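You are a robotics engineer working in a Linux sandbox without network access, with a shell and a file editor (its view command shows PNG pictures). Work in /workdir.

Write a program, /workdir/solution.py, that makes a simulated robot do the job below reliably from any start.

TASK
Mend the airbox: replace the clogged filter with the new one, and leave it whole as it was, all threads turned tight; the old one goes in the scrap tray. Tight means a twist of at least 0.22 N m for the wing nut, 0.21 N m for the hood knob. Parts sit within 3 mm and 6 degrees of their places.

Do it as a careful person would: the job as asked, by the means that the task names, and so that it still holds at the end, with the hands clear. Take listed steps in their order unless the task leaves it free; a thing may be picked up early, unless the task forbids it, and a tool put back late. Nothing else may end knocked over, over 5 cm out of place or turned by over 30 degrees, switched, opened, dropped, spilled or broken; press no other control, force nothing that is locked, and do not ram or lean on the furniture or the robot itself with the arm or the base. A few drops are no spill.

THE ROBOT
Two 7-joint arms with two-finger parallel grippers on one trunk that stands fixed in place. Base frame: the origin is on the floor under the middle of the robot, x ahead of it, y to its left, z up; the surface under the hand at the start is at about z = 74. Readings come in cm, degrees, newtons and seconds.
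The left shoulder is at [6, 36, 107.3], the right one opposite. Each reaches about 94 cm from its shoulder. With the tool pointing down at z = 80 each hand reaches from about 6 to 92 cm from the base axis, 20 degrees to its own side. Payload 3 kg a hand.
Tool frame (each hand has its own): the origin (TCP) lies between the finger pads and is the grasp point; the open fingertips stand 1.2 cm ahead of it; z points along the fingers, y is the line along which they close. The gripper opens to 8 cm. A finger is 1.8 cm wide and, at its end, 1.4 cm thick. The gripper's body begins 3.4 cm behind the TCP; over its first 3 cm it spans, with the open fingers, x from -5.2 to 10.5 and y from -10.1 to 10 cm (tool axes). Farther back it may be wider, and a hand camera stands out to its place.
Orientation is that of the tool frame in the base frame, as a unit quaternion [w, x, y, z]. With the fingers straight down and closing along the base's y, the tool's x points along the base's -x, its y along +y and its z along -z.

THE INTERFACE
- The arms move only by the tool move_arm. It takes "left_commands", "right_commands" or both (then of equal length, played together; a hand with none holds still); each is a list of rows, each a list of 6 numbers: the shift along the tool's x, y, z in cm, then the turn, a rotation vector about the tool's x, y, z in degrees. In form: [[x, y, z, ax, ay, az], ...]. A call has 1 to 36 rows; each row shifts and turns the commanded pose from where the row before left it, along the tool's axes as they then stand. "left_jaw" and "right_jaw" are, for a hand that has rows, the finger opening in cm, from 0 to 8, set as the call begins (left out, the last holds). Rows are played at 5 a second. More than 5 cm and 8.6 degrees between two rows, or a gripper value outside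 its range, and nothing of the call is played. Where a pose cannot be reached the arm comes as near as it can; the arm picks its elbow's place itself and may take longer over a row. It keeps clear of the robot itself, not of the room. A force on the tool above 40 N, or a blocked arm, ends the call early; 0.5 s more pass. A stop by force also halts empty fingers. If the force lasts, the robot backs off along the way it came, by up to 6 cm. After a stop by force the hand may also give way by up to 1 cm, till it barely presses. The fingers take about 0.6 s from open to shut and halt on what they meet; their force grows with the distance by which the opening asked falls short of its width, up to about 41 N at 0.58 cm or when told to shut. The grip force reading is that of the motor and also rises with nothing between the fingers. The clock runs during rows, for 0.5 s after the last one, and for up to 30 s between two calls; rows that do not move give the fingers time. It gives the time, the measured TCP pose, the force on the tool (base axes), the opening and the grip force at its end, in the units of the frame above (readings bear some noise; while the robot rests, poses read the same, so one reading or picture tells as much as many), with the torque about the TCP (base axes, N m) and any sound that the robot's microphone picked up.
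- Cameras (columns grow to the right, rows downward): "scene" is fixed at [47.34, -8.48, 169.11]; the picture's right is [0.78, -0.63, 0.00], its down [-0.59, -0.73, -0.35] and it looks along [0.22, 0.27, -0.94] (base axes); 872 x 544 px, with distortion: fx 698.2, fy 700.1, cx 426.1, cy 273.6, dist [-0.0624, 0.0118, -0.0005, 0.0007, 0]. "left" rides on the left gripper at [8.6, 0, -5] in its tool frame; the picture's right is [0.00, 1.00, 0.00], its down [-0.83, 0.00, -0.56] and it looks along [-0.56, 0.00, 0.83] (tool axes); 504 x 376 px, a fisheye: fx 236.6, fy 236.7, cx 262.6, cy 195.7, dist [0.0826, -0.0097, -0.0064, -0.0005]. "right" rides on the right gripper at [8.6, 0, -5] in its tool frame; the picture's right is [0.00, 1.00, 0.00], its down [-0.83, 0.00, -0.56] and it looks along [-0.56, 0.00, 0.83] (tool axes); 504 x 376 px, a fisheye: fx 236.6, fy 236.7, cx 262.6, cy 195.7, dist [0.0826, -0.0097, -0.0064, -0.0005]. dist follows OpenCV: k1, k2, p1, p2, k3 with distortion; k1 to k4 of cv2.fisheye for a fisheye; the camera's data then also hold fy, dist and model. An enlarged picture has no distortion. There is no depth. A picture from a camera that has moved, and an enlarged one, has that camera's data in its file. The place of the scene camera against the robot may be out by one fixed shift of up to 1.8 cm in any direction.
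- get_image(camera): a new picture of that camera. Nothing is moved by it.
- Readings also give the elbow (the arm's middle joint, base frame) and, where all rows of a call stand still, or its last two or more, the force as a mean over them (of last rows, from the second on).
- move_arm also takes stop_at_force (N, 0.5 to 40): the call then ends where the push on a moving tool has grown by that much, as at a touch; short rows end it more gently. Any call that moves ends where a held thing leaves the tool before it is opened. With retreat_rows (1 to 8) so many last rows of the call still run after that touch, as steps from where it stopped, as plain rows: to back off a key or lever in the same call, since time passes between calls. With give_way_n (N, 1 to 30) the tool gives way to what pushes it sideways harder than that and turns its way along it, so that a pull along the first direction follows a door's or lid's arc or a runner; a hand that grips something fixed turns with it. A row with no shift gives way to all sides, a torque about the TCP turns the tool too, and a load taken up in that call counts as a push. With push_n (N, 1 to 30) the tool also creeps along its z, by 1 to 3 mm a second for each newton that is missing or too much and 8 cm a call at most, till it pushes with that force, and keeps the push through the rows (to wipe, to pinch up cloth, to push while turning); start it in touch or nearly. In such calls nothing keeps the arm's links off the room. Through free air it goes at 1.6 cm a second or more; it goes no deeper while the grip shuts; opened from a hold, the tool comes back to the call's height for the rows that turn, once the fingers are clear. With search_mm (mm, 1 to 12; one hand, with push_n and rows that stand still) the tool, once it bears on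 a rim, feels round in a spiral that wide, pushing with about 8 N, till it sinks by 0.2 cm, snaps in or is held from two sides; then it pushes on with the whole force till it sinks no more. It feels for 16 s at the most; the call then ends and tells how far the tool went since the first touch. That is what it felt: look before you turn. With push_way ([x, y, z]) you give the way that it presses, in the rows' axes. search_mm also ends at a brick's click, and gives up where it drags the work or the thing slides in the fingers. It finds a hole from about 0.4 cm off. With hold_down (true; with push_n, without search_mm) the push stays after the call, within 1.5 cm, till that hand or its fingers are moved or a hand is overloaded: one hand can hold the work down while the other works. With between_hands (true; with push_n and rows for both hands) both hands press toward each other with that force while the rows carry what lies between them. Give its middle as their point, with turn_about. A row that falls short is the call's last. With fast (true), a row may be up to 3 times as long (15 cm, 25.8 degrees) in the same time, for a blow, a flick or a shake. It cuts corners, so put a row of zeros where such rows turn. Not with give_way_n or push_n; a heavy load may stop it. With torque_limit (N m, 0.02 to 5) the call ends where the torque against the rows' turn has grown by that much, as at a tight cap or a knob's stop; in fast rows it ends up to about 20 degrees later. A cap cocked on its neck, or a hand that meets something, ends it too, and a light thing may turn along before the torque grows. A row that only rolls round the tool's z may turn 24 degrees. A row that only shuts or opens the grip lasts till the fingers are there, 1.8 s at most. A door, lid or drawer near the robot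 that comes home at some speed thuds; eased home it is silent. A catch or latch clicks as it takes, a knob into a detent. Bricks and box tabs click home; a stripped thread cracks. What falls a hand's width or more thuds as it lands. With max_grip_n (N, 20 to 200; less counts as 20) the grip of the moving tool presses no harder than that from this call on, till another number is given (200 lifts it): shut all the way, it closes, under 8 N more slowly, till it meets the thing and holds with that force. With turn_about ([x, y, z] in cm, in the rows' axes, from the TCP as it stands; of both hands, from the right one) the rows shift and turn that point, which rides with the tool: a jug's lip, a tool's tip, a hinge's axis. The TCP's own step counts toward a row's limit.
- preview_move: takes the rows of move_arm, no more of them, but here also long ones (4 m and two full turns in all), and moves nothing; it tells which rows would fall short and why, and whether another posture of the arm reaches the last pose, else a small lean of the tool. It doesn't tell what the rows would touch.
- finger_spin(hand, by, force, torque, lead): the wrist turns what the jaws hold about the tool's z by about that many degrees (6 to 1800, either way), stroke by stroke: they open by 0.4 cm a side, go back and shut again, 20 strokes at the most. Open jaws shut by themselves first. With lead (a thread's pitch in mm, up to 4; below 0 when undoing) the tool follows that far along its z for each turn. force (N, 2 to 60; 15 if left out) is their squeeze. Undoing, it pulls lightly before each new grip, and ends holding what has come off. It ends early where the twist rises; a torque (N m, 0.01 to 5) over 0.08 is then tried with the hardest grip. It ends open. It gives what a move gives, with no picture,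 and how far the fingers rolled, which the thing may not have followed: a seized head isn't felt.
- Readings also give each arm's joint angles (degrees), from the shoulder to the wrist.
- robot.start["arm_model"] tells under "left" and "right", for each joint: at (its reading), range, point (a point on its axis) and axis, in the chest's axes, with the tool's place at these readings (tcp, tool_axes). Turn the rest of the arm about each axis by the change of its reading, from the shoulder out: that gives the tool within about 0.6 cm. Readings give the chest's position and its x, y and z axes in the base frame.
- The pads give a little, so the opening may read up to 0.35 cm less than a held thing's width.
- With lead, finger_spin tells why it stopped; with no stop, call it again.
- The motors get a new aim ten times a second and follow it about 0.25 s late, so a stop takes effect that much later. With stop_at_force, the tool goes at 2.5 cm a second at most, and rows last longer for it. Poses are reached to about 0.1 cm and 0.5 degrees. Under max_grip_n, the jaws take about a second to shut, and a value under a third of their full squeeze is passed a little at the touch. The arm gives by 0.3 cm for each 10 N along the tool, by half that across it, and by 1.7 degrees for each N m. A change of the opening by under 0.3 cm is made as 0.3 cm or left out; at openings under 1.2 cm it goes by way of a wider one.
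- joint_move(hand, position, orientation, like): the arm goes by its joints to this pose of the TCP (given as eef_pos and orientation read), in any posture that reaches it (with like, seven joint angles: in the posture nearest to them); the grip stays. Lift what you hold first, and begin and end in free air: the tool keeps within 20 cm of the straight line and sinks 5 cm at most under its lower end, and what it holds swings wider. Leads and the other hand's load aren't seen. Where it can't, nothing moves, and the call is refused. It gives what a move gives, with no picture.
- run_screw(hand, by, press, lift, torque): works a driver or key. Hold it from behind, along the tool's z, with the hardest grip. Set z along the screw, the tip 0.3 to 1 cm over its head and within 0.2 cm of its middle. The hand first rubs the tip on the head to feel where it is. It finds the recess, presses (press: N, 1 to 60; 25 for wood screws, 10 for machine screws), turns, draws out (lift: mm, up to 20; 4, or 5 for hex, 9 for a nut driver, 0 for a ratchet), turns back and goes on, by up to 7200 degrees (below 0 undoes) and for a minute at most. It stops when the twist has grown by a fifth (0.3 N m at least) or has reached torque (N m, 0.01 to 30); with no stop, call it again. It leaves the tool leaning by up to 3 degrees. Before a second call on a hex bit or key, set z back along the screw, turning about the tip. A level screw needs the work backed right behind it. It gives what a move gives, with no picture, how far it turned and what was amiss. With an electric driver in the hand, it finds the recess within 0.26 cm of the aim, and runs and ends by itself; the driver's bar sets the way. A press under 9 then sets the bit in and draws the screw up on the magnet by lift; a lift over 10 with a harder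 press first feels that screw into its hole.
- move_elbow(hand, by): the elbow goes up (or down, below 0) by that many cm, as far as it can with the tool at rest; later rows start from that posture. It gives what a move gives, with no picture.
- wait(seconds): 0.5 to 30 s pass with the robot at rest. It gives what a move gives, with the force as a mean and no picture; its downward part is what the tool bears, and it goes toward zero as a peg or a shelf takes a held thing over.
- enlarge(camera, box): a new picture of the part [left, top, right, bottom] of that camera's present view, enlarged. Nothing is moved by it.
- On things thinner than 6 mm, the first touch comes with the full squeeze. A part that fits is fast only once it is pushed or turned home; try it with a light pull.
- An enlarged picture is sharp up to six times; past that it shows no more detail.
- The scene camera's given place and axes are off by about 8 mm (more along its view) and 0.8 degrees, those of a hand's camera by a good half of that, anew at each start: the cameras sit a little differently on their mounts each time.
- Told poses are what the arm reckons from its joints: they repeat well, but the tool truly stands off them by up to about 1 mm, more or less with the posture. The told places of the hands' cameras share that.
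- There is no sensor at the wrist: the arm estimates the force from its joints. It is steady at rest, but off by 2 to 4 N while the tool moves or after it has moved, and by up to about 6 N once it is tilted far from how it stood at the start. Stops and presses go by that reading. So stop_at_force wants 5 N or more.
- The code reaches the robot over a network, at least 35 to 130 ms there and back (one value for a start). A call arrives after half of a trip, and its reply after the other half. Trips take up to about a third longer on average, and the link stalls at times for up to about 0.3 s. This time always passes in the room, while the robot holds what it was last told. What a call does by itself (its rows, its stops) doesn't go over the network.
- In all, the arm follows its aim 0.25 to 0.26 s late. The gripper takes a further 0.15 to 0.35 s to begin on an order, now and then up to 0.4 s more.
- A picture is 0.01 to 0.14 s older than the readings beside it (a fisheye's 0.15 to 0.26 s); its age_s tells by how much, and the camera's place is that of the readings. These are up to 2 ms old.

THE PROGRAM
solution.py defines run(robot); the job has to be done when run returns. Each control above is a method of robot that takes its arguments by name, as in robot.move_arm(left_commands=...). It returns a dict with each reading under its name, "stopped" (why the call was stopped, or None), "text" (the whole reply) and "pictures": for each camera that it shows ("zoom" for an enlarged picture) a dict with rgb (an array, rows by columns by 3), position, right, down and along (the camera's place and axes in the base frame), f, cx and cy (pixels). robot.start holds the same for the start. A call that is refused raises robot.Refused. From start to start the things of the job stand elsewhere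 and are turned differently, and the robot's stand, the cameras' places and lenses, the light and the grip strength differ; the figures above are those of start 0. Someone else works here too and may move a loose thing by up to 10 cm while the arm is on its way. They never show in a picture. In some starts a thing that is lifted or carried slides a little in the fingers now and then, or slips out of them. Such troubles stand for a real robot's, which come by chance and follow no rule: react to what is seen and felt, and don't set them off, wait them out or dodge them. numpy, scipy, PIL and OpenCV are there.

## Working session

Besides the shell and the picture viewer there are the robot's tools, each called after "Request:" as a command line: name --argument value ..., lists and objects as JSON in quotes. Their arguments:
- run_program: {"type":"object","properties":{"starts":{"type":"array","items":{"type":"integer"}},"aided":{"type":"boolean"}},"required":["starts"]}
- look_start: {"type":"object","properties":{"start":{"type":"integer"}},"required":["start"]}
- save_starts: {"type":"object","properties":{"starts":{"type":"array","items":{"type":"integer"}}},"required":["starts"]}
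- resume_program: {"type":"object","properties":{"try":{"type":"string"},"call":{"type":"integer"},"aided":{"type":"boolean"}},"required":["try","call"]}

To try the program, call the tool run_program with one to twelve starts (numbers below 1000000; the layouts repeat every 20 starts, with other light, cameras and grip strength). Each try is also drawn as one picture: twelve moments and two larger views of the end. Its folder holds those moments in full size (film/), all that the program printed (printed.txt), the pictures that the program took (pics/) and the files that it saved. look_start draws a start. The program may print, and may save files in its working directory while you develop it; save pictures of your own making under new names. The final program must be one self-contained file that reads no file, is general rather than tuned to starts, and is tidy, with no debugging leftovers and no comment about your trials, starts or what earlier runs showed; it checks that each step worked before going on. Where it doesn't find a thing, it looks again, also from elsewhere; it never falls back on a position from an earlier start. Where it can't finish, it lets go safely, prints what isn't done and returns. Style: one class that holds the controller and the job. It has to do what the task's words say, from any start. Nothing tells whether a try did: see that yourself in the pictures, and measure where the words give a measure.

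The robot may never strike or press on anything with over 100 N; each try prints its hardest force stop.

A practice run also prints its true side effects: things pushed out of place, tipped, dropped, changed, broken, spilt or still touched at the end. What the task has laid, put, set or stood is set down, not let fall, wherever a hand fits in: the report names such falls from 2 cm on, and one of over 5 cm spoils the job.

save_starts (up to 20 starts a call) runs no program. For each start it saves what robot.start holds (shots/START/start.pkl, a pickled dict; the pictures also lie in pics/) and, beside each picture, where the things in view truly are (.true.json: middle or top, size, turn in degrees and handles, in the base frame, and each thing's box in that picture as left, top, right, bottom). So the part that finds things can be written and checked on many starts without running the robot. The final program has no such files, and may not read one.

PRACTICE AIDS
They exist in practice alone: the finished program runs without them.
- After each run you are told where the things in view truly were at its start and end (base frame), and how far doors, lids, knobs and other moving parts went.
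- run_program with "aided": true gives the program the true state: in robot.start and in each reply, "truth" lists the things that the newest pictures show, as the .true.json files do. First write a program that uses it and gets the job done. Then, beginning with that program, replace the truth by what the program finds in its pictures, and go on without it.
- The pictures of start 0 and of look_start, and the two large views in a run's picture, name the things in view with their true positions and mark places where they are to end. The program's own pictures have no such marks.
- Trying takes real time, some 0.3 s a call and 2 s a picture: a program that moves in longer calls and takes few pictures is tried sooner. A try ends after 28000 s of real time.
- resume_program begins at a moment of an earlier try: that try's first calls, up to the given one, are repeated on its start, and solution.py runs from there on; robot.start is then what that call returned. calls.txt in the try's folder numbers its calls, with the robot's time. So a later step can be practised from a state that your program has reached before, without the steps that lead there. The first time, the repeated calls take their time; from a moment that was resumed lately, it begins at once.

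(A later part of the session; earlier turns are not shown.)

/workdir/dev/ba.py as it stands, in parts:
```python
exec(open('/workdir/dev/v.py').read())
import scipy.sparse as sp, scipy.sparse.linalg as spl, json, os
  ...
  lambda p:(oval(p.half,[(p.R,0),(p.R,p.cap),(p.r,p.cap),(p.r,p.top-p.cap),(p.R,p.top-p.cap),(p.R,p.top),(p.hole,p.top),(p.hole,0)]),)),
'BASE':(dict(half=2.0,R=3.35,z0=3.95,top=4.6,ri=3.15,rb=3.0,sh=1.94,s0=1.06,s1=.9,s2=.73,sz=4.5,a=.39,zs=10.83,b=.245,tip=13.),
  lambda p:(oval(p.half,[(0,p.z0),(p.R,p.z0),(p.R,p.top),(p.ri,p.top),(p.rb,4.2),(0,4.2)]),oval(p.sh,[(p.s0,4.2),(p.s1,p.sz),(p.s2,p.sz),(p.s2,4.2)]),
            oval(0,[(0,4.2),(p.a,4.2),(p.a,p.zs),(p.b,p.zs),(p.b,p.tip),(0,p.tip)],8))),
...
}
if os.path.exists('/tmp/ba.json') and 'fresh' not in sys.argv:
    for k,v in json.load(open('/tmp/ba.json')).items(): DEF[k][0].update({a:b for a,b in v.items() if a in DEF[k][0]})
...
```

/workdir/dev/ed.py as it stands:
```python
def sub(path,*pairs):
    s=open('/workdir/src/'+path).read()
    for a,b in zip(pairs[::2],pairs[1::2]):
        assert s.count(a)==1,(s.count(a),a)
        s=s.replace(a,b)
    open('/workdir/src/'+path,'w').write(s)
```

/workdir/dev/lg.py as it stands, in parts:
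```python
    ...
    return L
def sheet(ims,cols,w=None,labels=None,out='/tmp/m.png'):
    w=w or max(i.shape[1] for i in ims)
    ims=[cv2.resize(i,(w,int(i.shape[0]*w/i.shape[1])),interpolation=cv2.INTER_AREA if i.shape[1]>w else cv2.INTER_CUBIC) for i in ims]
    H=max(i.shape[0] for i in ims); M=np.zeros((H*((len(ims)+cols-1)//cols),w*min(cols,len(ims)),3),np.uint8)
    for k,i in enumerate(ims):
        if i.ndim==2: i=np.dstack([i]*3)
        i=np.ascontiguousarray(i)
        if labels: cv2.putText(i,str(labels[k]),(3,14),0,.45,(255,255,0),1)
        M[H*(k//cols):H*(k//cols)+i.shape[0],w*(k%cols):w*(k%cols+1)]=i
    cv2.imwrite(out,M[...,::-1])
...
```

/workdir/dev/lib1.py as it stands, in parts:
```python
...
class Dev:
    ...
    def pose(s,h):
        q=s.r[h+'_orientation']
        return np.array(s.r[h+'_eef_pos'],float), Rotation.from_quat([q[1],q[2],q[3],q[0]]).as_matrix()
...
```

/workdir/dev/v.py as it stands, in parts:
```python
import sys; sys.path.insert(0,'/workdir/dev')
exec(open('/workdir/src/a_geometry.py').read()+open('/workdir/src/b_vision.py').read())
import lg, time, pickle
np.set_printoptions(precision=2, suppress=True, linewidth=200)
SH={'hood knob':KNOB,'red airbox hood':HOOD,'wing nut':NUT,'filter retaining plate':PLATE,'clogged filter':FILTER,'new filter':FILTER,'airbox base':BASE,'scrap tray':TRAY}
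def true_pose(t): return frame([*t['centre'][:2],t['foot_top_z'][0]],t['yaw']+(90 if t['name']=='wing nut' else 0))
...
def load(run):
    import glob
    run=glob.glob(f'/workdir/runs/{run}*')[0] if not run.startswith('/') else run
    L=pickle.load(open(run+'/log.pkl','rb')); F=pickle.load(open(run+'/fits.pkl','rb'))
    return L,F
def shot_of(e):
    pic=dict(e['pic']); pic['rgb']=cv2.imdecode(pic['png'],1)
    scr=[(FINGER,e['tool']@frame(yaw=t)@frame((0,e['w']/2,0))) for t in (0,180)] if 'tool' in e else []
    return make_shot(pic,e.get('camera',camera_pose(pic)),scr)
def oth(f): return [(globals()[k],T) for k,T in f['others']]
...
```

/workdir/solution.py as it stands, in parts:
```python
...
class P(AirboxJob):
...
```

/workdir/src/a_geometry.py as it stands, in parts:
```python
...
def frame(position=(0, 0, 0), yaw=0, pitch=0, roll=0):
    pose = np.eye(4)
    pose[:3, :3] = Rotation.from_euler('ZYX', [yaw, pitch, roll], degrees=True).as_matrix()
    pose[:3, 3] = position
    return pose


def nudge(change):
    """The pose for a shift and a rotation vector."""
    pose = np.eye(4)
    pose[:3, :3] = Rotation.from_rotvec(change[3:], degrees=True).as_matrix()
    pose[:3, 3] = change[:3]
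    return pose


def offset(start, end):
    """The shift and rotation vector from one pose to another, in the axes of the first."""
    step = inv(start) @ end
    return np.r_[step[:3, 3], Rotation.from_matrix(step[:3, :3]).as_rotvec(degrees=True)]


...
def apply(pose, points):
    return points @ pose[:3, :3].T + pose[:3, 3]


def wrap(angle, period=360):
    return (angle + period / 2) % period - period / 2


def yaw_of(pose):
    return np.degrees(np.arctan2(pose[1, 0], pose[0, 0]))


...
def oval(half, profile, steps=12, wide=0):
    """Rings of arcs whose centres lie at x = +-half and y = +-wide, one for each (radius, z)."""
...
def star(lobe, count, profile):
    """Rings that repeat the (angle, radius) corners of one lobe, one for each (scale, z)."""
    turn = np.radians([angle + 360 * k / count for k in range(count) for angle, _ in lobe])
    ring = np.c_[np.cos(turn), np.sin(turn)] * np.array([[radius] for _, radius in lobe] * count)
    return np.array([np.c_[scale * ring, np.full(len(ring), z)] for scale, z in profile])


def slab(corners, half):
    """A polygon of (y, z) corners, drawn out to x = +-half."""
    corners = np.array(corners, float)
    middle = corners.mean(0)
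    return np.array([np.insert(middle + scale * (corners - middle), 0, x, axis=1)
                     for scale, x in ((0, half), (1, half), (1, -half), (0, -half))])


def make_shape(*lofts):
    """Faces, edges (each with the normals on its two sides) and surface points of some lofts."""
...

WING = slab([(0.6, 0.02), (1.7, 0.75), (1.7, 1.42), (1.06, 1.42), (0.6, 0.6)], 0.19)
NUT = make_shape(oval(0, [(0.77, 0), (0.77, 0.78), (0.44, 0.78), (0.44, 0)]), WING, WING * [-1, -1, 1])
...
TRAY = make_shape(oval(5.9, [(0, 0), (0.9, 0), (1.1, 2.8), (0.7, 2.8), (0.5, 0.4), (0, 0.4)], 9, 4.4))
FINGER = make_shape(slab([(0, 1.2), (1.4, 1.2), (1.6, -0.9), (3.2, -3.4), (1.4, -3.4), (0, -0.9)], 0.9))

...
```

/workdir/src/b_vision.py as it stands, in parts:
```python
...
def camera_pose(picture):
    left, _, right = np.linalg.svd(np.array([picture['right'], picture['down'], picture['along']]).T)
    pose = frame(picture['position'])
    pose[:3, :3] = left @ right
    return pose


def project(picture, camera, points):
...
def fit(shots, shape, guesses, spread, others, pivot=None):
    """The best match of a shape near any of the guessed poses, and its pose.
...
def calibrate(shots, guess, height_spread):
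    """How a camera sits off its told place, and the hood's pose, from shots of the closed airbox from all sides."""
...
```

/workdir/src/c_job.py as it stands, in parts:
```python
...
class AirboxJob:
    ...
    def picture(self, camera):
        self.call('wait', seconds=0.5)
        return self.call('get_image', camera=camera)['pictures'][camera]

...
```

```bash
cd /workdir; python3 - <<'E'
import re,json
s=open('dev/ba.py').read()
s=s.replace("zs=10.83,b=.245,tip=13.),","zs=10.83,b=.245,tip=13.,Rl=3.27,zl=3.7),")
s=s.replace("oval(p.half,[(0,p.z0),(p.R,p.z0),(p.R,p.top),(p.ri,p.top),(p.rb,4.2),(0,4.2)])","oval(p.half,[(0,p.zl),(p.Rl,p.zl),(p.Rl,p.z0),(p.R,p.z0),(p.R,p.top),(p.ri,p.top),(p.rb,4.2),(0,4.2)])")
open('dev/ba.py','w').write(s)
j=json.load(open('/tmp/ba.json')); j['BASE'].update(z0=4.25,s0=1.0,s1=.95); json.dump(j,open('/tmp/ba.json','w'))
E
time python3 dev/ba.py 026_start16 026_start3 026_start10 | tail -26 | head -8
```

```text
6 {'HOOD': 0.88, 'TRAY': 0.83, 'FILTER': 0.88, 'KNOB': 0.91, 'BASE': 0.7, 'KNOBh': 0.83, 'HOODh': 0.78, 'NUT': 0.8, 'PLATE': 0.79, 'NUTh': 0.82, 'PLATEh': 0.77, 'FILTERh': 0.8}
NUT r=0.745(0.004) h=0.761(0.010) hole=0.433(0.005) y0=0.600(0.080) z0=0.021(0.022) tip=1.666(0.007) z1=0.720(0.019) top=1.375(0.010) y2=1.037(0.011) z3=0.618(0.031) t=0.183(0.004)
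KNOB R=1.599(0.003) a=7.413(0.110) r1=1.350(0.004) r2=1.331(0.006) z0=0.578(0.010) z1=1.581(0.010) s=0.877(0.002) top=1.789(0.009) c=0.873(0.011)
HOOD half=2.009(0.004) r0=2.912(0.006) r1=2.761(0.004) z1=7.705(0.006) r2=2.513(0.004) hole=0.368(0.009) top=7.902(0.002)
PLATE half=1.905(0.004) R=2.082(0.003) z0=0.582(0.013) z1=0.660(0.010) bh=0.991(0.006) br=0.988(0.003) top=1.590(0.010) hole=0.459(0.004)
FILTER half=1.901(0.004) R=2.188(0.002) cap=0.361(0.004) r=2.159(0.004) top=4.593(0.002) hole=1.111(0.003)
BASE half=2.014(0.005) R=3.285(0.005) z0=4.565(0.024) top=4.729(0.015) ri=3.036(0.005) rb=3.052(0.009) sh=1.977(0.024) s0=0.924(0.037) s1=1.004(0.015) s2=0.862(0.013) sz=4.380(0.033) a=0.381(0.007) zs=10.778(0.028) b=0.232(0.004) tip=13.000(0.002) Rl=3.194(0.012) zl=3.620(0.053)
TRAY half=6.052(0.018) wide=4.539(0.019) r0=0.868(0.020) r1=0.930(0.020) top=2.724(0.017) r2=0.698(0.019) r3=0.581(0.021)
real	1m56.483s
user	3m5.880s
sys	0m7.555s
```

```bash
cd /workdir; cat > /tmp/a.py <<'E'
exec(open('/workdir/dev/v.py').read())
ims=[];lab=[]
C={('026_start16','right'):[ 0.16,-0.15,-0.77,-0.21,-0.,-0.17,-0.12,0.09,-0.01],('026_start16','left'):[ 0.23,0.04,0.28,0.04,-0.1,0.18,-0.04,0.05,0.01],('026_start3','left'):[-0.06,0.15,-0.35,0.69,-0.45,0.27,0.04,0.02,-0.05],('026_start3','right'):[ 0.15,0.11,0.19,-0.14,-0.28,-0.01,0.,-0.02,-0.  ]}
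for run,ids in (('026_start16',(60,61,69)),('026_start3',(60,61))):
    L,F=load(run); P=pickle.load(open(f'/workdir/runs/{run}/state_0000.pkl','rb'))
    for i in ids:
        e=L[i]; s=shot_of(e); c=np.array(C[run,e['hand']]); told=e['tool']@P[e['hand']].mount
        cam=frame(c[6:])@told@nudge(c[:6])@inv(told)@camera_pose(s.picture)
        T=true_pose(e['truth']['airbox base']); eye=apply(inv(T),cam[:3,3])
        ring=oval(2.0,[(3.3,4.6)],60)[0]; k=norm(ring[:,:2]-eye[:2],axis=1).argmin()
        # strip across the rim: rows are heights on the wall of radius 3.3, columns run along the rim
        zs=np.arange(6.2,2.6,-.01); ks=(k+np.arange(-15,16))%len(ring)
        pts=np.array([[np.r_[ring[j,:2],z] for j in ks] for z in zs]); px=project(s.picture,cam,apply(T,pts)).astype(np.float32)
        im=cv2.remap(s.picture['rgb'],px,None,cv2.INTER_CUBIC); im=(255*(im/255.)**0.5).astype(np.uint8); im=cv2.resize(im,(300,720),interpolation=cv2.INTER_LINEAR)
        for z in np.arange(3,6.1,.2):
            y=int((6.2-z)*200); cv2.line(im,(0,y),(14,y),(255,0,0),1); cv2.putText(im,'%.1f'%z,(16,y+4),0,.4,(255,0,0))
        d=eye-ring[k]; ims.append(im); print(run,i,'tan',norm(d[:2])/d[2])
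cv2.imwrite('/tmp/m.png',np.hstack(ims)[...,::-1])
E
python3 /tmp/a.py
```

```text
026_start16 60 tan 0.25198486157548106
026_start16 61 tan 0.24669849296294458
026_start16 69 tan 0.33477041042754124
026_start3 60 tan 0.30924513194235687
026_start3 61 tan 0.18795512394407568
```

View /tmp/m.png

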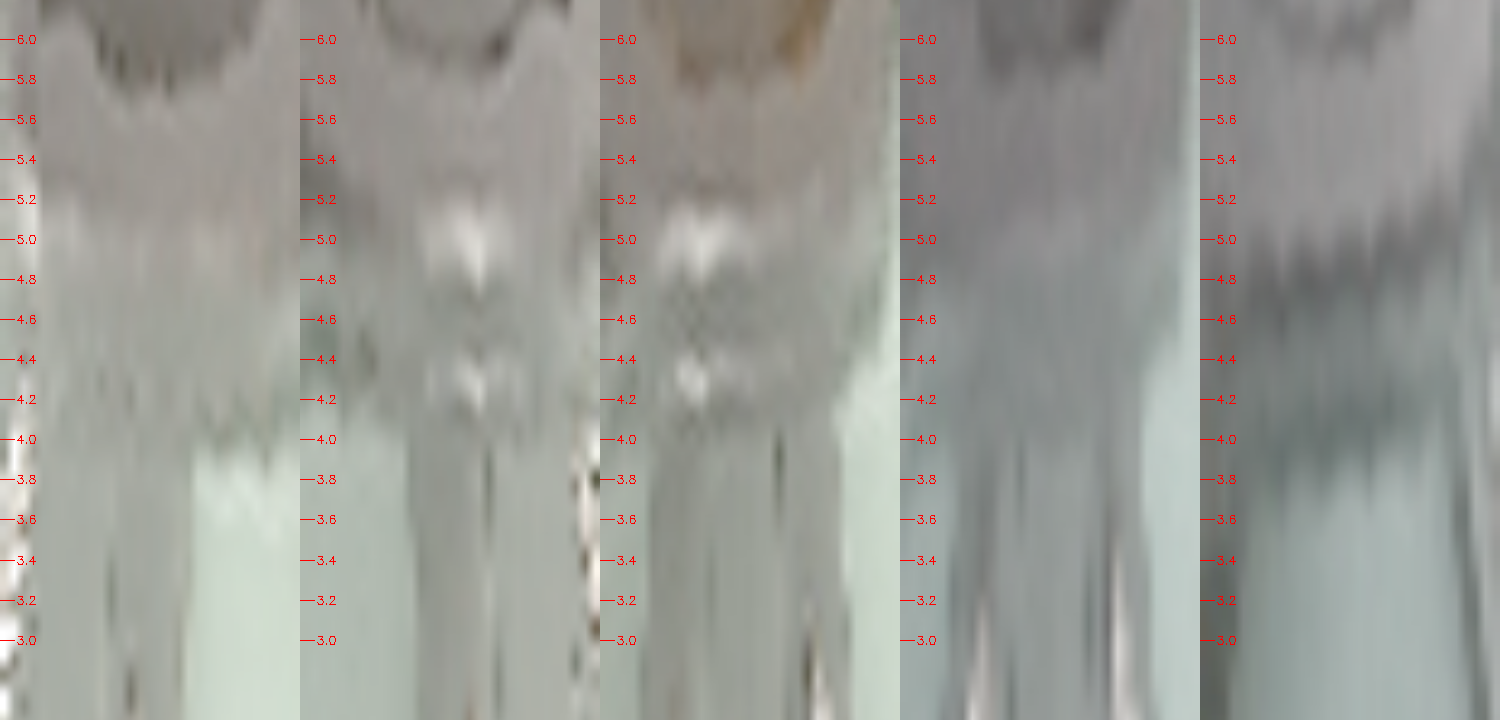

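```bash
cd /workdir; cat > /tmp/e.py <<'E'
exec(open('/workdir/dev/ed.py').read())
s=open('/workdir/src/a_geometry.py').read()
a=s.index('WING = slab'); b=s.index('FINGER = make_shape')
s=s[:a]+'''WING = slab([(0.6, 0.02), (1.666, 0.72), (1.666, 1.38), (1.035, 1.38), (0.6, 0.62)], 0.183)
NUT = make_shape(oval(0, [(0.745, 0), (0.745, 0.76), (0.43, 0.76), (0.43, 0)]), WING, WING * [-1, -1, 1])
KNOB = make_shape(star([(-7.5, 1.6), (7.5, 1.6), (22, 1.35), (30, 1.33), (38, 1.35)], 6,
                       [(0, 0.58), (1, 0.58), (1, 1.58), (0.877, 1.79), (0, 1.79)]),
                  oval(0, [(0.87, 0), (0.87, 0.59), (0.25, 0.59), (0.25, 0)]))
HOOD = make_shape(np.r_[oval(2.01, [(2.91, 0), (2.76, 7.7), (2.51, 7.9)]), oval(0, [(0.37, 7.9), (0.37, 7.52)]),
                        oval(2.01, [(2.55, 7.52), (2.7, 0)])])
PLATE = make_shape(np.r_[oval(1.9, [(1.0, 0), (1.0, 0.48), (2.08, 0.48), (2.08, 0.67)]),
                         oval(0.99, [(0.99, 0.67), (0.99, 1.6)]), oval(0, [(0.46, 1.6), (0.46, 0)])])
FILTER = make_shape(oval(1.9, [(2.19, 0), (2.19, 0.35), (2.16, 0.35), (2.16, 4.25), (2.19, 4.25), (2.19, 4.6),
                               (1.11, 4.6), (1.11, 0)]))
STUD_LOFT = oval(0, [(0, 4.2), (0.38, 4.2), (0.38, 10.79), (0.235, 10.79), (0.235, 13), (0, 13)], 8)
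STUD = make_shape(STUD_LOFT)
BASE = make_shape(oval(2.0, [(0, 3.97), (3.3, 3.97), (3.3, 4.65), (3.11, 4.65), (3.0, 4.2), (0, 4.2)]),
                  oval(1.93, [(1.0, 4.2), (0.98, 4.5), (0.77, 4.5), (0.77, 4.2)]), STUD_LOFT)
TRAY = make_shape(oval(6.03, [(0, 0), (0.89, 0), (0.95, 2.73), (0.72, 2.73), (0.56, 0.4), (0, 0.4)], 9, 4.52))
'''+s[b:]
open('/workdir/src/a_geometry.py','w').write(s)
E
python3 /tmp/e.py; python3 - <<'E'
import pickle
for r in (10,3,16):
    L=pickle.load(open(f'/workdir/runs/026_start{r}/log.pkl','rb')); last=None; print(r)
    for i,e in enumerate(L):
        t=e['truth']
        if 'airbox base' not in t: continue
        b=t['airbox base']; row=[(b['centre'][:2],b['yaw'])]+[(n[:9],t[n]['yaw']) for n in ('red airbox hood','new filter','filter retaining plate') if n in t and abs(t[n]['centre'][0]-b['centre'][0])+abs(t[n]['centre'][1]-b['centre'][1])<1]
        if row!=last: print(' ',i,e['tag'],row)
        last=row
E
```

```text
10
  0 sight_hood<survey [([60.0, 10.0], -90.0), ('red airbo', -90.0)]
  22 look<comes_free [([59.9, 10.0], -90.0), ('red airbo', -91.0)]
  23 look<comes_free [([60.0, 10.0], -90.0), ('red airbo', -91.0)]
  27 look<views [([60.0, 10.0], -90.0), ('red airbo', -91.0), ('filter re', -90.0)]
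  30 look<check_hold [([60.0, 10.0], -90.0), ('filter re', -90.0)]
  35 look<views [([60.0, 10.0], -91.0), ('filter re', -92.0)]
  37 look<comes_free [([59.9, 10.0], -90.0), ('filter re', -91.0)]
  45 look<check_hold [([60.0, 10.0], -90.0)]
  63 look<check_hold [([60.0, 10.0], -90.0), ('new filte', 91.0)]
  69 look<check_hold [([60.0, 10.0], -90.0), ('new filte', 91.0), ('filter re', -90.0)]
  70 look<views [([59.9, 10.0], -90.0), ('new filte', 90.0), ('filter re', -90.0)]
  76 look<views [([60.0, 10.0], -90.0), ('new filte', 90.0), ('filter re', -88.0)]
  80 look<views [([60.0, 10.0], -91.0), ('new filte', 88.0), ('filter re', -92.0)]
  85 look<check_hold [([60.0, 10.0], -91.0), ('red airbo', 92.0), ('new filte', 88.0), ('filter re', -92.0)]
  86 look<check_hold [([60.0, 10.0], -91.0), ('red airbo', 91.0), ('new filte', 89.0), ('filter re', -91.0)]
  89 look<check_hold [([60.0, 10.0], -90.0), ('red airbo', 91.0), ('new filte', 89.0), ('filter re', -91.0)]
  112 look<views [([60.0, 10.0], -91.0), ('red airbo', 86.0), ('new filte', 88.0), ('filter re', -91.0)]
3
  0 sight_hood<survey [([70.0, 5.0], -90.0), ('red airbo', -90.0)]
  22 look<comes_free [([70.0, 5.1], -89.0), ('red airbo', -89.0)]
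  23 look<comes_free [([70.0, 5.1], -89.0), ('red airbo', -89.0), ('filter re', -90.0)]
  30 look<check_hold [([70.0, 5.1], -89.0), ('filter re', -90.0)]
  35 look<views [([70.0, 5.0], -90.0), ('filter re', -91.0)]
  37 look<comes_free [([69.9, 5.0], -90.0), ('filter re', -92.0)]
  38 look<comes_free [([69.9, 5.0], -90.0), ('filter re', -91.0)]
  45 look<check_hold [([69.9, 5.0], -90.0)]
  63 look<check_hold [([69.9, 5.0], -90.0), ('new filte', -90.0)]
  84 look<check_hold [([69.9, 5.0], -90.0), ('new filte', -90.0), ('filter re', -90.0)]
  85 look<views [([69.9, 5.1], -90.0), ('new filte', -90.0), ('filter re', -91.0)]
  91 look<views [([70.0, 5.1], -90.0), ('new filte', -90.0), ('filter re', -90.0)]
  95 look<views [([70.0, 5.0], -91.0), ('new filte', -90.0), ('filter re', -91.0)]
  100 look<check_hold [([70.0, 5.0], -91.0), ('red airbo', -89.0), ('new filte', -90.0), ('filter re', -91.0)]
  108 look<check_hold [([70.0, 5.0], -91.0), ('red airbo', -89.0), ('new filte', -90.0), ('filter re', -90.0)]
  114 look<views [([70.0, 5.0], -91.0), ('red airbo', -89.0), ('new filte', -90.0), ('filter re', -91.0)]
16
  0 sight_hood<survey [([65.0, 0.0], -90.0), ('red airbo', -90.0)]
  22 look<comes_free [([65.1, 0.0], -90.0), ('red airbo', -89.0)]
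  23 look<comes_free [([65.0, 0.0], -90.0), ('red airbo', -89.0)]
  28 look<views [([65.0, 0.0], -90.0), ('red airbo', -89.0), ('filter re', -89.0)]
  30 look<check_hold [([65.0, 0.0], -90.0), ('filter re', -89.0)]
  35 look<views [([65.0, 0.0], -90.0), ('filter re', -90.0)]
  37 look<comes_free [([65.1, 0.0], -90.0), ('filter re', -91.0)]
  45 look<check_hold [([65.1, 0.0], -90.0)]
  63 look<check_hold [([65.1, 0.0], -90.0), ('new filte', -92.0)]
  65 look<views [([65.1, 0.0], -90.0), ('new filte', -91.0)]
  89 look<check_hold [([65.1, 0.0], -90.0), ('new filte', -91.0), ('filter re', 89.0)]
  96 look<views [([65.0, 0.0], -90.0), ('new filte', -91.0), ('filter re', 89.0)]
  100 look<views [([65.0, 0.0], -91.0), ('new filte', -90.0), ('filter re', 90.0)]
  107 look<check_hold [([65.0, 0.0], -91.0), ('red airbo', -89.0), ('new filte', -90.0), ('filter re', 90.0)]
  131 look<views [([65.0, 0.0], -91.0), ('red airbo', -88.0), ('new filte', -90.0), ('filter re', 90.0)]
```

```bash
cd /workdir; cat > dev/ev.py <<'E'
exec(open('/workdir/dev/v.py').read())
NAMES={'NUT':['wing nut'],'KNOB':['hood knob'],'HOOD':['red airbox hood'],'PLATE':['filter retaining plate'],'FILTER':['new filter','clogged filter'],'BASE':['airbox base'],'TRAY':['scrap tray']}
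H={'NUT':1.46,'KNOB':1.8,'HOOD':7.9,'PLATE':1.6,'FILTER':4.6,'BASE':13,'TRAY':2.8}; YO={'NUT':90,'KNOB':7.5}
def tp(k,t):
    z=(t['foot_top_z'][0]+t['foot_top_z'][1]+t['centre'][2])/3
    return frame([*t['centre'][:2],z],t['yaw']+YO.get(k,0))@frame((0,0,-H[k]/2))
for run in sys.argv[1:]:
    L,F=load(run); P=pickle.load(open(f'/workdir/runs/{run}/state_0000.pkl','rb')); E={}
    touch=[float(l.split()[1]) for l in open(f'/workdir/runs/{run}/dev.txt') if l.startswith('   touch')][0]
    for hand in ('left','right'):
        ids=[i for i,e in enumerate(L) if e['tag'].startswith('orbit') and e['hand']==hand]
        g=F[0]['pose'].copy(); g[2,3]=touch-7.9
        m,E[hand],pose=calibrate([shot_of(L[i]) for i in ids],g,.02); print(run,hand,round(m,2),offset(np.eye(4),E[hand]),pose[:3,3],yaw_of(pose))
    def S(i):
        s=shot_of(L[i]); told=L[i]['tool']@P[L[i]['hand']].mount; s.camera=told@E[L[i]['hand']]@inv(told)@camera_pose(s.picture); return s
    seen=set()
    for n,f in enumerate(F):
        k=f['shape']; key=(k,tuple(f['shots']))
        if key in seen or not(k=='BASE' or f['caller']=='check_hold'): continue
        seen.add(key); tr=L[f['shots'][-1]]['truth']; sh=globals()[k]
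        T=min([tp(k,tr[a]) for a in NAMES[k] if a in tr],key=lambda T:norm(T[:3,3]-f['pose'][:3,3])); shots=[S(i) for i in f['shots']]
        hand=L[f['shots'][0]]['hand']
        if k=='BASE':
            g=f['guesses'][0].copy(); g[2,3]=touch-12.1
            m,p=fit(shots,sh,[g],(.15,.15,.03,.1,.1,1),oth(f)); print('  ',n,hand,k,'%.2f'%m,p[:3,3]-T[:3,3],'%.1f'%wrap(yaw_of(p)-yaw_of(T),180))
        else:
            m,p=fit(shots,sh,f['guesses'],f['spread'],oth(f),f['pivot']); out=''
            B=tp('BASE',tr['airbox base'])
            if norm(B[:2,3]-T[:2,3])<1 and k!='FILTER':
                g=B.copy(); g[2,3]=touch-12.1
                m2,q=fit(shots,STUD,[frame((.1,-.1,0))@g],(.15,.15,.01,.01,.01,.01),[(a,b) for a,b in oth(f) if a is not BASE]+[(sh,p)]); out='stud %.2f %s rel %s'%(m2,q[:2,3]-B[:2,3],p[:3,3]-T[:3,3]-q[:3,3]+B[:3,3])
            print('  ',n,hand,k,'held %.2f'%m,p[:3,3]-T[:3,3],out)
E
(python3 dev/ev.py 026_start10 > /tmp/o1 &  python3 dev/ev.py 026_start16 > /tmp/o2; wait); cat /tmp/o1 /tmp/o2
```

```text
026_start10 left 0.88 [ 0.03 -0.11  1.01  0.24 -0.04 -0.04] [59.91  9.95 79.65] 89.81026410256344
026_start10 right 0.87 [-0.04 -0.23 -0.36 -0.39 -0.24 -0.14] [59.96  9.99 79.65] 89.56152227946102
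   26 left BASE 0.59 [-0.04 -0.07  0.05] 0.5
   30 left KNOB held 0.76 [-0.1  -0.02  0.09] 
   35 left BASE 0.63 [-0.08 -0.07  0.05] 1.6
   38 right HOOD held 0.80 [-0.03 -0.02  0.07] 
   43 left BASE 0.60 [-0.11 -0.04  0.05] 0.8
   47 left BASE 0.64 [-0.05 -0.04  0.05] 2.0
   51 right NUT held 0.86 [-0.    0.06  0.08] 
   56 left BASE 0.65 [-0.03  0.02  0.05] 0.5
   59 left PLATE held 0.69 [-0.05 -0.03  0.02] 
   66 left BASE 0.66 [-0.11  0.02  0.05] 0.5
   69 left FILTER held 0.87 [0.02 0.03 0.  ] 
   76 right BASE 0.69 [-0.06  0.05  0.07] 0.1
   79 right FILTER held 0.81 [0.04 0.09 0.06] 
   82 left BASE 0.66 [-0.09 -0.03  0.05] 0.8
   87 left PLATE held 0.64 [-0.03 -0.11 -0.01] stud 0.77 [-0.08 -0.07] rel [ 0.05 -0.04 -0.06]
   90 left BASE 0.69 [-0.   -0.04  0.05] 0.4
   95 left NUT held 0.85 [-0.15 -0.05  0.05] stud 0.58 [ 0.07 -0.01] rel [-0.22 -0.04  0.  ]
   98 left BASE 0.58 [-0.1   0.    0.05] 0.6
   102 left BASE 0.64 [-0.12  0.    0.05] 1.1
   106 left BASE 0.67 [-0.07 -0.05  0.05] 2.0
   111 left HOOD held 0.78 [-0.07  0.03  0.06] stud 0.00 [ 0.1 -0.1] rel [-0.17  0.13  0.01]
   112 left HOOD held 0.79 [-0.06 -0.01  0.04] stud 0.00 [ 0.1 -0.1] rel [-0.16  0.09 -0.01]
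   113 left HOOD held 0.81 [-0.04  0.01  0.05] stud 0.00 [ 0.1 -0.1] rel [-0.14  0.11  0.  ]
   114 left HOOD held 0.80 [-0.08 -0.01  0.07] stud 0.00 [ 0.1 -0.1] rel [-0.18  0.09  0.02]
   115 left HOOD held 0.79 [-0.02  0.03  0.05] stud 0.00 [ 0.1 -0.1] rel [-0.12  0.13 -0.  ]
   118 left BASE 0.59 [-0.05 -0.12  0.05] 1.2
   123 left KNOB held 0.85 [-0.14 -0.06  0.05] stud 0.38 [ 0.08 -0.03] rel [-0.22 -0.03  0.  ]
   124 left KNOB held 0.85 [-0.16  0.05  0.03] stud 0.38 [ 0.08 -0.01] rel [-0.24  0.06 -0.02]
   125 left KNOB held 0.83 [-0.16  0.02  0.04] stud 0.37 [ 0.11 -0.02] rel [-0.26  0.04 -0.01]
   126 left KNOB held 0.84 [-0.08 -0.02  0.02] stud 0.40 [ 0.07 -0.03] rel [-0.15  0.01 -0.03]
   127 left KNOB held 0.83 [-0.09 -0.01  0.02] stud 0.39 [ 0.08 -0.03] rel [-0.17  0.01 -0.03]
   128 left KNOB held 0.84 [-0.19 -0.01  0.03] stud 0.41 [ 0.1  -0.01] rel [-0.29  0.   -0.02]
   129 left KNOB held 0.79 [-0.12  0.05  0.06] 
   132 right BASE 0.52 [ 0.01 -0.07  0.05] 1.5
   135 right KNOB held 0.84 [-0.05 -0.03  0.07] stud 0.59 [-0.   -0.05] rel [-0.05  0.01  0.02]
   138 left BASE 0.59 [-0.05 -0.09  0.05] 0.8
   142 left BASE 0.59 [ 0.05 -0.05  0.05] 1.2
   146 left BASE 0.70 [-0.05 -0.1   0.05] 2.0
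026_start16 left 0.9 [0.2  0.04 0.27 0.04 0.07 0.01] [65.05 -0.01 79.61] 90.27481443685288
026_start16 right 0.89 [ 0.2  -0.11 -0.82 -0.14 -0.15 -0.14] [65.12 -0.09 79.61] 89.87817725458797
   26 right BASE 0.69 [ 0.17 -0.06  0.02] -0.6
   30 right KNOB held 0.86 [ 0.13 -0.06  0.01] 
   35 right BASE 0.65 [ 0.18 -0.07  0.01] -1.4
   38 left HOOD held 0.81 [ 0.01 -0.08  0.03] 
   43 right BASE 0.58 [ 0.18 -0.11  0.01] -0.9
   47 right BASE 0.64 [ 0.21 -0.08  0.02] -2.3
   51 right NUT held 0.89 [ 0.11 -0.08  0.04] 
   56 right BASE 0.67 [ 0.14 -0.1   0.02] -2.2
   59 left PLATE held 0.66 [ 0.06 -0.04  0.02] 
   66 right BASE 0.66 [ 0.12 -0.14  0.02] -1.9
   69 left FILTER held 0.65 [-0.    0.06 -0.04] 
   76 right BASE 0.68 [ 0.15 -0.13  0.04] -1.3
   79 right FILTER held 0.89 [ 0.02 -0.1   0.08] 
   80 right FILTER held 0.91 [ 0.09 -0.15  0.02] 
   83 left BASE 0.65 [ 0.04 -0.09  0.02] -0.6
   87 right BASE 0.71 [ 0.1  -0.04  0.02] 0.1
   107 right PLATE held 0.58 [ 0.12 -0.11  0.08] stud 0.95 [ 0.11 -0.09] rel [ 0.01 -0.03  0.07]
   110 right BASE 0.68 [ 0.11 -0.1   0.02] -0.8
   115 right NUT held 0.84 [ 0.11 -0.13  0.02] stud 0.70 [ 0.12 -0.12] rel [-0.01 -0.01  0.01]
   118 left BASE 0.65 [ 0.11 -0.07  0.01] -1.1
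   122 right BASE 0.66 [ 0.22 -0.14  0.02] 0.1
   126 right BASE 0.60 [ 0.22 -0.07  0.02] -0.1
   130 left BASE 0.69 [ 0.07 -0.03  0.01] 1.1
   133 left HOOD held 0.82 [ 0.05 -0.07 -0.02] stud 0.00 [ 0.1 -0.1] rel [-0.05  0.03 -0.03]
   136 right BASE 0.72 [ 0.15 -0.06  0.02] 1.4
   141 right KNOB held 0.87 [ 0.07 -0.07  0.12] stud 0.79 [ 0.2  -0.06] rel [-0.13 -0.01  0.11]
   142 right KNOB held 0.86 [ 0.07 -0.04  0.13] stud 0.76 [ 0.21 -0.04] rel [-0.14 -0.    0.12]
   143 right KNOB held 0.85 [ 0.1  -0.04  0.1 ] stud 0.69 [ 0.18 -0.05] rel [-0.08  0.01  0.09]
   144 right KNOB held 0.81 [ 0.08 -0.06  0.12] stud 0.73 [ 0.21 -0.05] rel [-0.13 -0.01  0.11]
   145 right KNOB held 0.84 [ 0.06 -0.11  0.1 ] stud 0.77 [ 0.12 -0.03] rel [-0.07 -0.07  0.09]
   146 right KNOB held 0.86 [ 0.04 -0.03  0.09] stud 0.76 [ 0.21 -0.02] rel [-0.16 -0.    0.08]
   147 right KNOB held 0.82 [ 0.11 -0.09  0.1 ] 
   150 left BASE 0.60 [ 0.13 -0.03  0.01] 0.3
   153 left KNOB held 0.89 [-0.06 -0.08 -0.  ] stud 0.74 [ 0.02 -0.01] rel [-0.08 -0.07 -0.01]
   154 left KNOB held 0.87 [ 0.02 -0.05  0.05] stud 0.74 [ 0.07 -0.02] rel [-0.05 -0.03  0.04]
   157 left BASE 0.60 [ 0.11 -0.02  0.02] -0.2
   161 right BASE 0.58 [ 0.23 -0.07  0.01] 1.1
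   165 right BASE 0.57 [ 0.28 -0.07  0.01] 0.9
```

```bash
cd /workdir; ls; ls dev src runs | head -100; cat dev/mk.sh; wc -l src/*
```

```text
__pycache__
dev
pics
runs
shots
solution.py
src
start0
dev:
ba.py
calib.py
e1.py
e10.py
e11.py
e12.py
e13.py
e14.py
e15.py
e16.py
e2.py
e3.py
e4.py
e5.py
e6.py
e7.py
e8.py
e9.py
ed.py
ev.py
fit.py
lg.py
lib0.py
lib1.py
mk.sh
mont.py
shapefit.py
shapes.py
show.py
v.py
vis.py

runs:
002_start4
003_start5
004_start5
005_start5
006_start5
007_start5
008_start5
009_start5
010_start5
011_start5
012_start5
013_start5
014_start5
015_start5
016_start5
017_start5
018_start5
019_start5
020_start10
020_start16
020_start7
021_start5
022_start5
023_start5
025_start16
025_start3
026_start1
026_start10
026_start16
026_start3
027_start1
028_start1

src:
a_geometry.py
b_vision.py
c_job.py
d_dev.py
#!/bin/bash
# mk.sh final | dev [python lines appended]
cd /workdir
cat src/a_geometry.py src/b_vision.py src/c_job.py > solution.py
if [ "$1" != final ]; then cat src/d_dev.py >> solution.py; shift; for l in "$@"; do echo "$l" >> solution.py; done; fi
python3 -m py_compile solution.py && wc -l solution.py
  196 src/a_geometry.py
  232 src/b_vision.py
  675 src/c_job.py
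   89 src/d_dev.py
 1192 total
```

```bash
cd /workdir; cat src/a_geometry.py
```

```text
"""Replace the clogged filter of an airbox.

Each thing is a small polygon model whose outline is fitted to enlarged pictures of the hand cameras. Every step
begins by looking where its part is, and is repeated until the part is seen where it belongs.

Lengths are in cm and angles in degrees. A pose is a 4 x 4 matrix; the origin of a thing is the middle of its foot.
An aim is (x, y, z, yaw, lean, roll) of a tool: with all angles zero it points down with its camera toward the
robot, and a lean above zero raises the camera. InterruptedError ends one attempt at a step, RuntimeError the job.
"""
import itertools
from types import SimpleNamespace

import cv2
import numpy as np
from numpy.linalg import inv, norm
from scipy.optimize import least_squares
from scipy.spatial import ConvexHull
from scipy.spatial.transform import Rotation


# Poses

def frame(position=(0, 0, 0), yaw=0, pitch=0, roll=0):
    pose = np.eye(4)
    pose[:3, :3] = Rotation.from_euler('ZYX', [yaw, pitch, roll], degrees=True).as_matrix()
    pose[:3, 3] = position
    return pose


def nudge(change):
    """The pose for a shift and a rotation vector."""
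    pose = np.eye(4)
    pose[:3, :3] = Rotation.from_rotvec(change[3:], degrees=True).as_matrix()
    pose[:3, 3] = change[:3]
    return pose


def offset(start, end):
    """The shift and rotation vector from one pose to another, in the axes of the first."""
    step = inv(start) @ end
    return np.r_[step[:3, 3], Rotation.from_matrix(step[:3, :3]).as_rotvec(degrees=True)]


def changed(pose, pivot, change):
    """A pose, shifted and turned in the axes of a pivot."""
    return pivot @ nudge(change) @ inv(pivot) @ pose


def apply(pose, points):
    return points @ pose[:3, :3].T + pose[:3, 3]


def wrap(angle, period=360):
    return (angle + period / 2) % period - period / 2


def yaw_of(pose):
    return np.degrees(np.arctan2(pose[1, 0], pose[0, 0]))


def tilt_of(pose):
    return np.degrees(np.arccos(np.clip(pose[2, 2], -1, 1)))


def tool_pose(aim):
    return frame(aim[:3], *aim[3:]) @ frame(pitch=180)


def aim_of(pose, near_yaw):
    yaw, lean, roll = Rotation.from_matrix(pose[:3, :3] * [-1, 1, -1]).as_euler('ZYX', degrees=True)
    return np.r_[pose[:3, 3], near_yaw + wrap(yaw - near_yaw), lean, roll]


def at_height(aim, height):
    return np.r_[aim[:2], height, aim[3:]]


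# Shapes, each made of lofts: closed stacks of rings with equally many corners

def oval(half, profile, steps=12, wide=0):
    """Rings of arcs whose centres lie at x = +-half and y = +-wide, one for each (radius, z)."""
    turn = np.linspace(-np.pi / 2, np.pi / 2, steps + 1)
    side = np.repeat([1, -1], steps + 1)
    cos, sin = side * np.tile(np.cos(turn), 2), side * np.tile(np.sin(turn), 2)
    return np.array([np.c_[(r > 0) * half * side + r * cos, (r > 0) * wide * np.sign(sin) + r * sin, z + 0 * cos]
                     for r, z in profile])


def star(lobe, count, profile):
    """Rings that repeat the (angle, radius) corners of one lobe, one for each (scale, z)."""
    turn = np.radians([angle + 360 * k / count for k in range(count) for angle, _ in lobe])
    ring = np.c_[np.cos(turn), np.sin(turn)] * np.array([[radius] for _, radius in lobe] * count)
    return np.array([np.c_[scale * ring, np.full(len(ring), z)] for scale, z in profile])


def slab(corners, half):
    """A polygon of (y, z) corners, drawn out to x = +-half."""
    corners = np.array(corners, float)
    middle = corners.mean(0)
    return np.array([np.insert(middle + scale * (corners - middle), 0, x, axis=1)
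                     for scale, x in ((0, half), (1, half), (1, -half), (0, -half))])


def make_shape(*lofts):
    """Faces, edges (each with the normals on its two sides) and surface points of some lofts."""
    quads, normals, areas, edges, sides = [], [], [], [], []
    for ring in lofts:
        beside, above = np.roll(ring, -1, 1), np.roll(ring, -1, 0)
        quad = np.stack([ring, beside, np.roll(beside, -1, 0), above], 2)
        normal = np.cross(quad[:, :, 2] - quad[:, :, 0], quad[:, :, 3] - quad[:, :, 1])
        if np.sum(normal * ring) < 0:
            quad, normal = quad[:, :, ::-1], -normal
        area = norm(normal, axis=2)
        real = area > 1e-7
        normal = normal / np.maximum(area, 1e-9)[..., None]
        filled = np.where(real[..., None], normal, np.roll(normal, -1, 1))
        quads.append(quad[real])
        normals.append(normal[real])
        areas.append(area[real])
        edges += [np.stack([ring, end], 2).reshape(-1, 2, 3) for end in (beside, above)]
        sides += [np.stack([n, np.roll(n, 1, axis)], 2).reshape(-1, 2, 3) for axis, n in enumerate((normal, filled))]
    quads, normals, areas, edges, sides = map(np.concatenate, (quads, normals, areas, edges, sides))
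    bend = (sides[:, 0] * sides[:, 1]).sum(1)
    keep = (norm(sides, axis=2).min(1) > 0.5) & (norm(edges[:, 1] - edges[:, 0], axis=1) > 1e-6) & (bend < 0.9999)
    points = np.vstack([edges[keep, 0] * (1 - k) + edges[keep, 1] * k for k in np.linspace(0, 1, 7)])
    hull = points[ConvexHull(points).vertices]
    centre = np.average(quads.mean(1), axis=0, weights=areas)
    return SimpleNamespace(quads=quads, normals=normals, edges=edges[keep], sides=sides[keep], sharp=bend[keep] < 0.8,
                           points=points[np.unique(np.round(points / 0.7), axis=0, return_index=True)[1]],
                           hull=hull, centre=centre, radius=norm(hull - centre, axis=1).max())


def resting_poses(shape):
    """The different ways in which a shape can lie on the plane z = 0, with its centre over the origin."""
    hull, poses = ConvexHull(shape.hull), []
    for corners, plane in zip(shape.hull[hull.simplices], hull.equations):
        down, height = plane[:3], -plane[:3] @ shape.centre - plane[3]
        shares = np.linalg.lstsq(corners.T - shape.centre[:, None], down, rcond=None)[0]
        pose = np.eye(4)
        pose[:3, :3] = Rotation.align_vectors([0, 0, -1], down)[0].as_matrix()
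        pose[:3, 3] = [0, 0, height] - pose[:3, :3] @ shape.centre
        if shares.min() > -1e-6:
            poses.append((height, pose))
    distinct = []
    for _, pose in sorted(poses, key=lambda entry: entry[0]):
        if all(abs(tilt_of(pose) - tilt_of(other)) > 15 for other in distinct):
            distinct.append(pose)
    return distinct


def lowest(shape, pose):
    return apply(pose, shape.hull)[:, 2].min()


def highest(shape, pose):
    return apply(pose, shape.hull)[:, 2].max()


WING = slab([(0.6, 0.02), (1.666, 0.72), (1.666, 1.38), (1.035, 1.38), (0.6, 0.62)], 0.183)
NUT = make_shape(oval(0, [(0.745, 0), (0.745, 0.76), (0.43, 0.76), (0.43, 0)]), WING, WING * [-1, -1, 1])
KNOB = make_shape(star([(-7.5, 1.6), (7.5, 1.6), (22, 1.35), (30, 1.33), (38, 1.35)], 6,
                       [(0, 0.58), (1, 0.58), (1, 1.58), (0.877, 1.79), (0, 1.79)]),
                  oval(0, [(0.87, 0), (0.87, 0.59), (0.25, 0.59), (0.25, 0)]))
HOOD = make_shape(np.r_[oval(2.01, [(2.91, 0), (2.76, 7.7), (2.51, 7.9)]), oval(0, [(0.37, 7.9), (0.37, 7.52)]),
                        oval(2.01, [(2.55, 7.52), (2.7, 0)])])
PLATE = make_shape(np.r_[oval(1.9, [(1.0, 0), (1.0, 0.48), (2.08, 0.48), (2.08, 0.67)]),
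                         oval(0.99, [(0.99, 0.67), (0.99, 1.6)]), oval(0, [(0.46, 1.6), (0.46, 0)])])
FILTER = make_shape(oval(1.9, [(2.19, 0), (2.19, 0.35), (2.16, 0.35), (2.16, 4.25), (2.19, 4.25), (2.19, 4.6),
                               (1.11, 4.6), (1.11, 0)]))
STUD_LOFT = oval(0, [(0, 4.2), (0.38, 4.2), (0.38, 10.79), (0.235, 10.79), (0.235, 13), (0, 13)], 8)
STUD = make_shape(STUD_LOFT)
BASE = make_shape(oval(2.0, [(0, 3.97), (3.3, 3.97), (3.3, 4.65), (3.11, 4.65), (3.0, 4.2), (0, 4.2)]),
                  oval(1.93, [(1.0, 4.2), (0.98, 4.5), (0.77, 4.5), (0.77, 4.2)]), STUD_LOFT)
TRAY = make_shape(oval(6.03, [(0, 0), (0.89, 0), (0.95, 2.73), (0.72, 2.73), (0.56, 0.4), (0, 0.4)], 9, 4.52))
FINGER = make_shape(slab([(0, 1.2), (1.4, 1.2), (1.6, -0.9), (3.2, -3.4), (1.4, -3.4), (0, -0.9)], 0.9))


def hand_boxes(opening):
    """Middles and half sizes of boxes round the fingers, palm, camera and wrist, in the tool's axes."""
    side = opening / 2 + 0.7
    boxes = np.array([[(0, side, -1.1), (0.9, 0.7, 2.3)], [(0, -side, -1.1), (0.9, 0.7, 2.3)],
                      [(0, 0, -4.2), (2.3, 10.2, 0.8)], [(0, 0, -7.5), (3.2, 10.2, 2.5)],
                      [(6.8, 0, -6.4), (3.8, 2.2, 2.5)], [(0, 0, -16.4), (5.2, 5.2, 10)]])
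    return boxes[:, 0], boxes[:, 1]


def hand_corners(opening):
    middles, halves = hand_boxes(opening)
    return np.vstack([middles + halves * signs for signs in itertools.product((-1, 1), repeat=3)])


def hand_gaps(tool, opening, points):
    """How far each of the hand's boxes stays from the nearest of some points."""
    middles, halves = hand_boxes(opening)
    return (np.abs(apply(inv(tool), points)[:, None] - middles) - halves).max(2).min(0)
```

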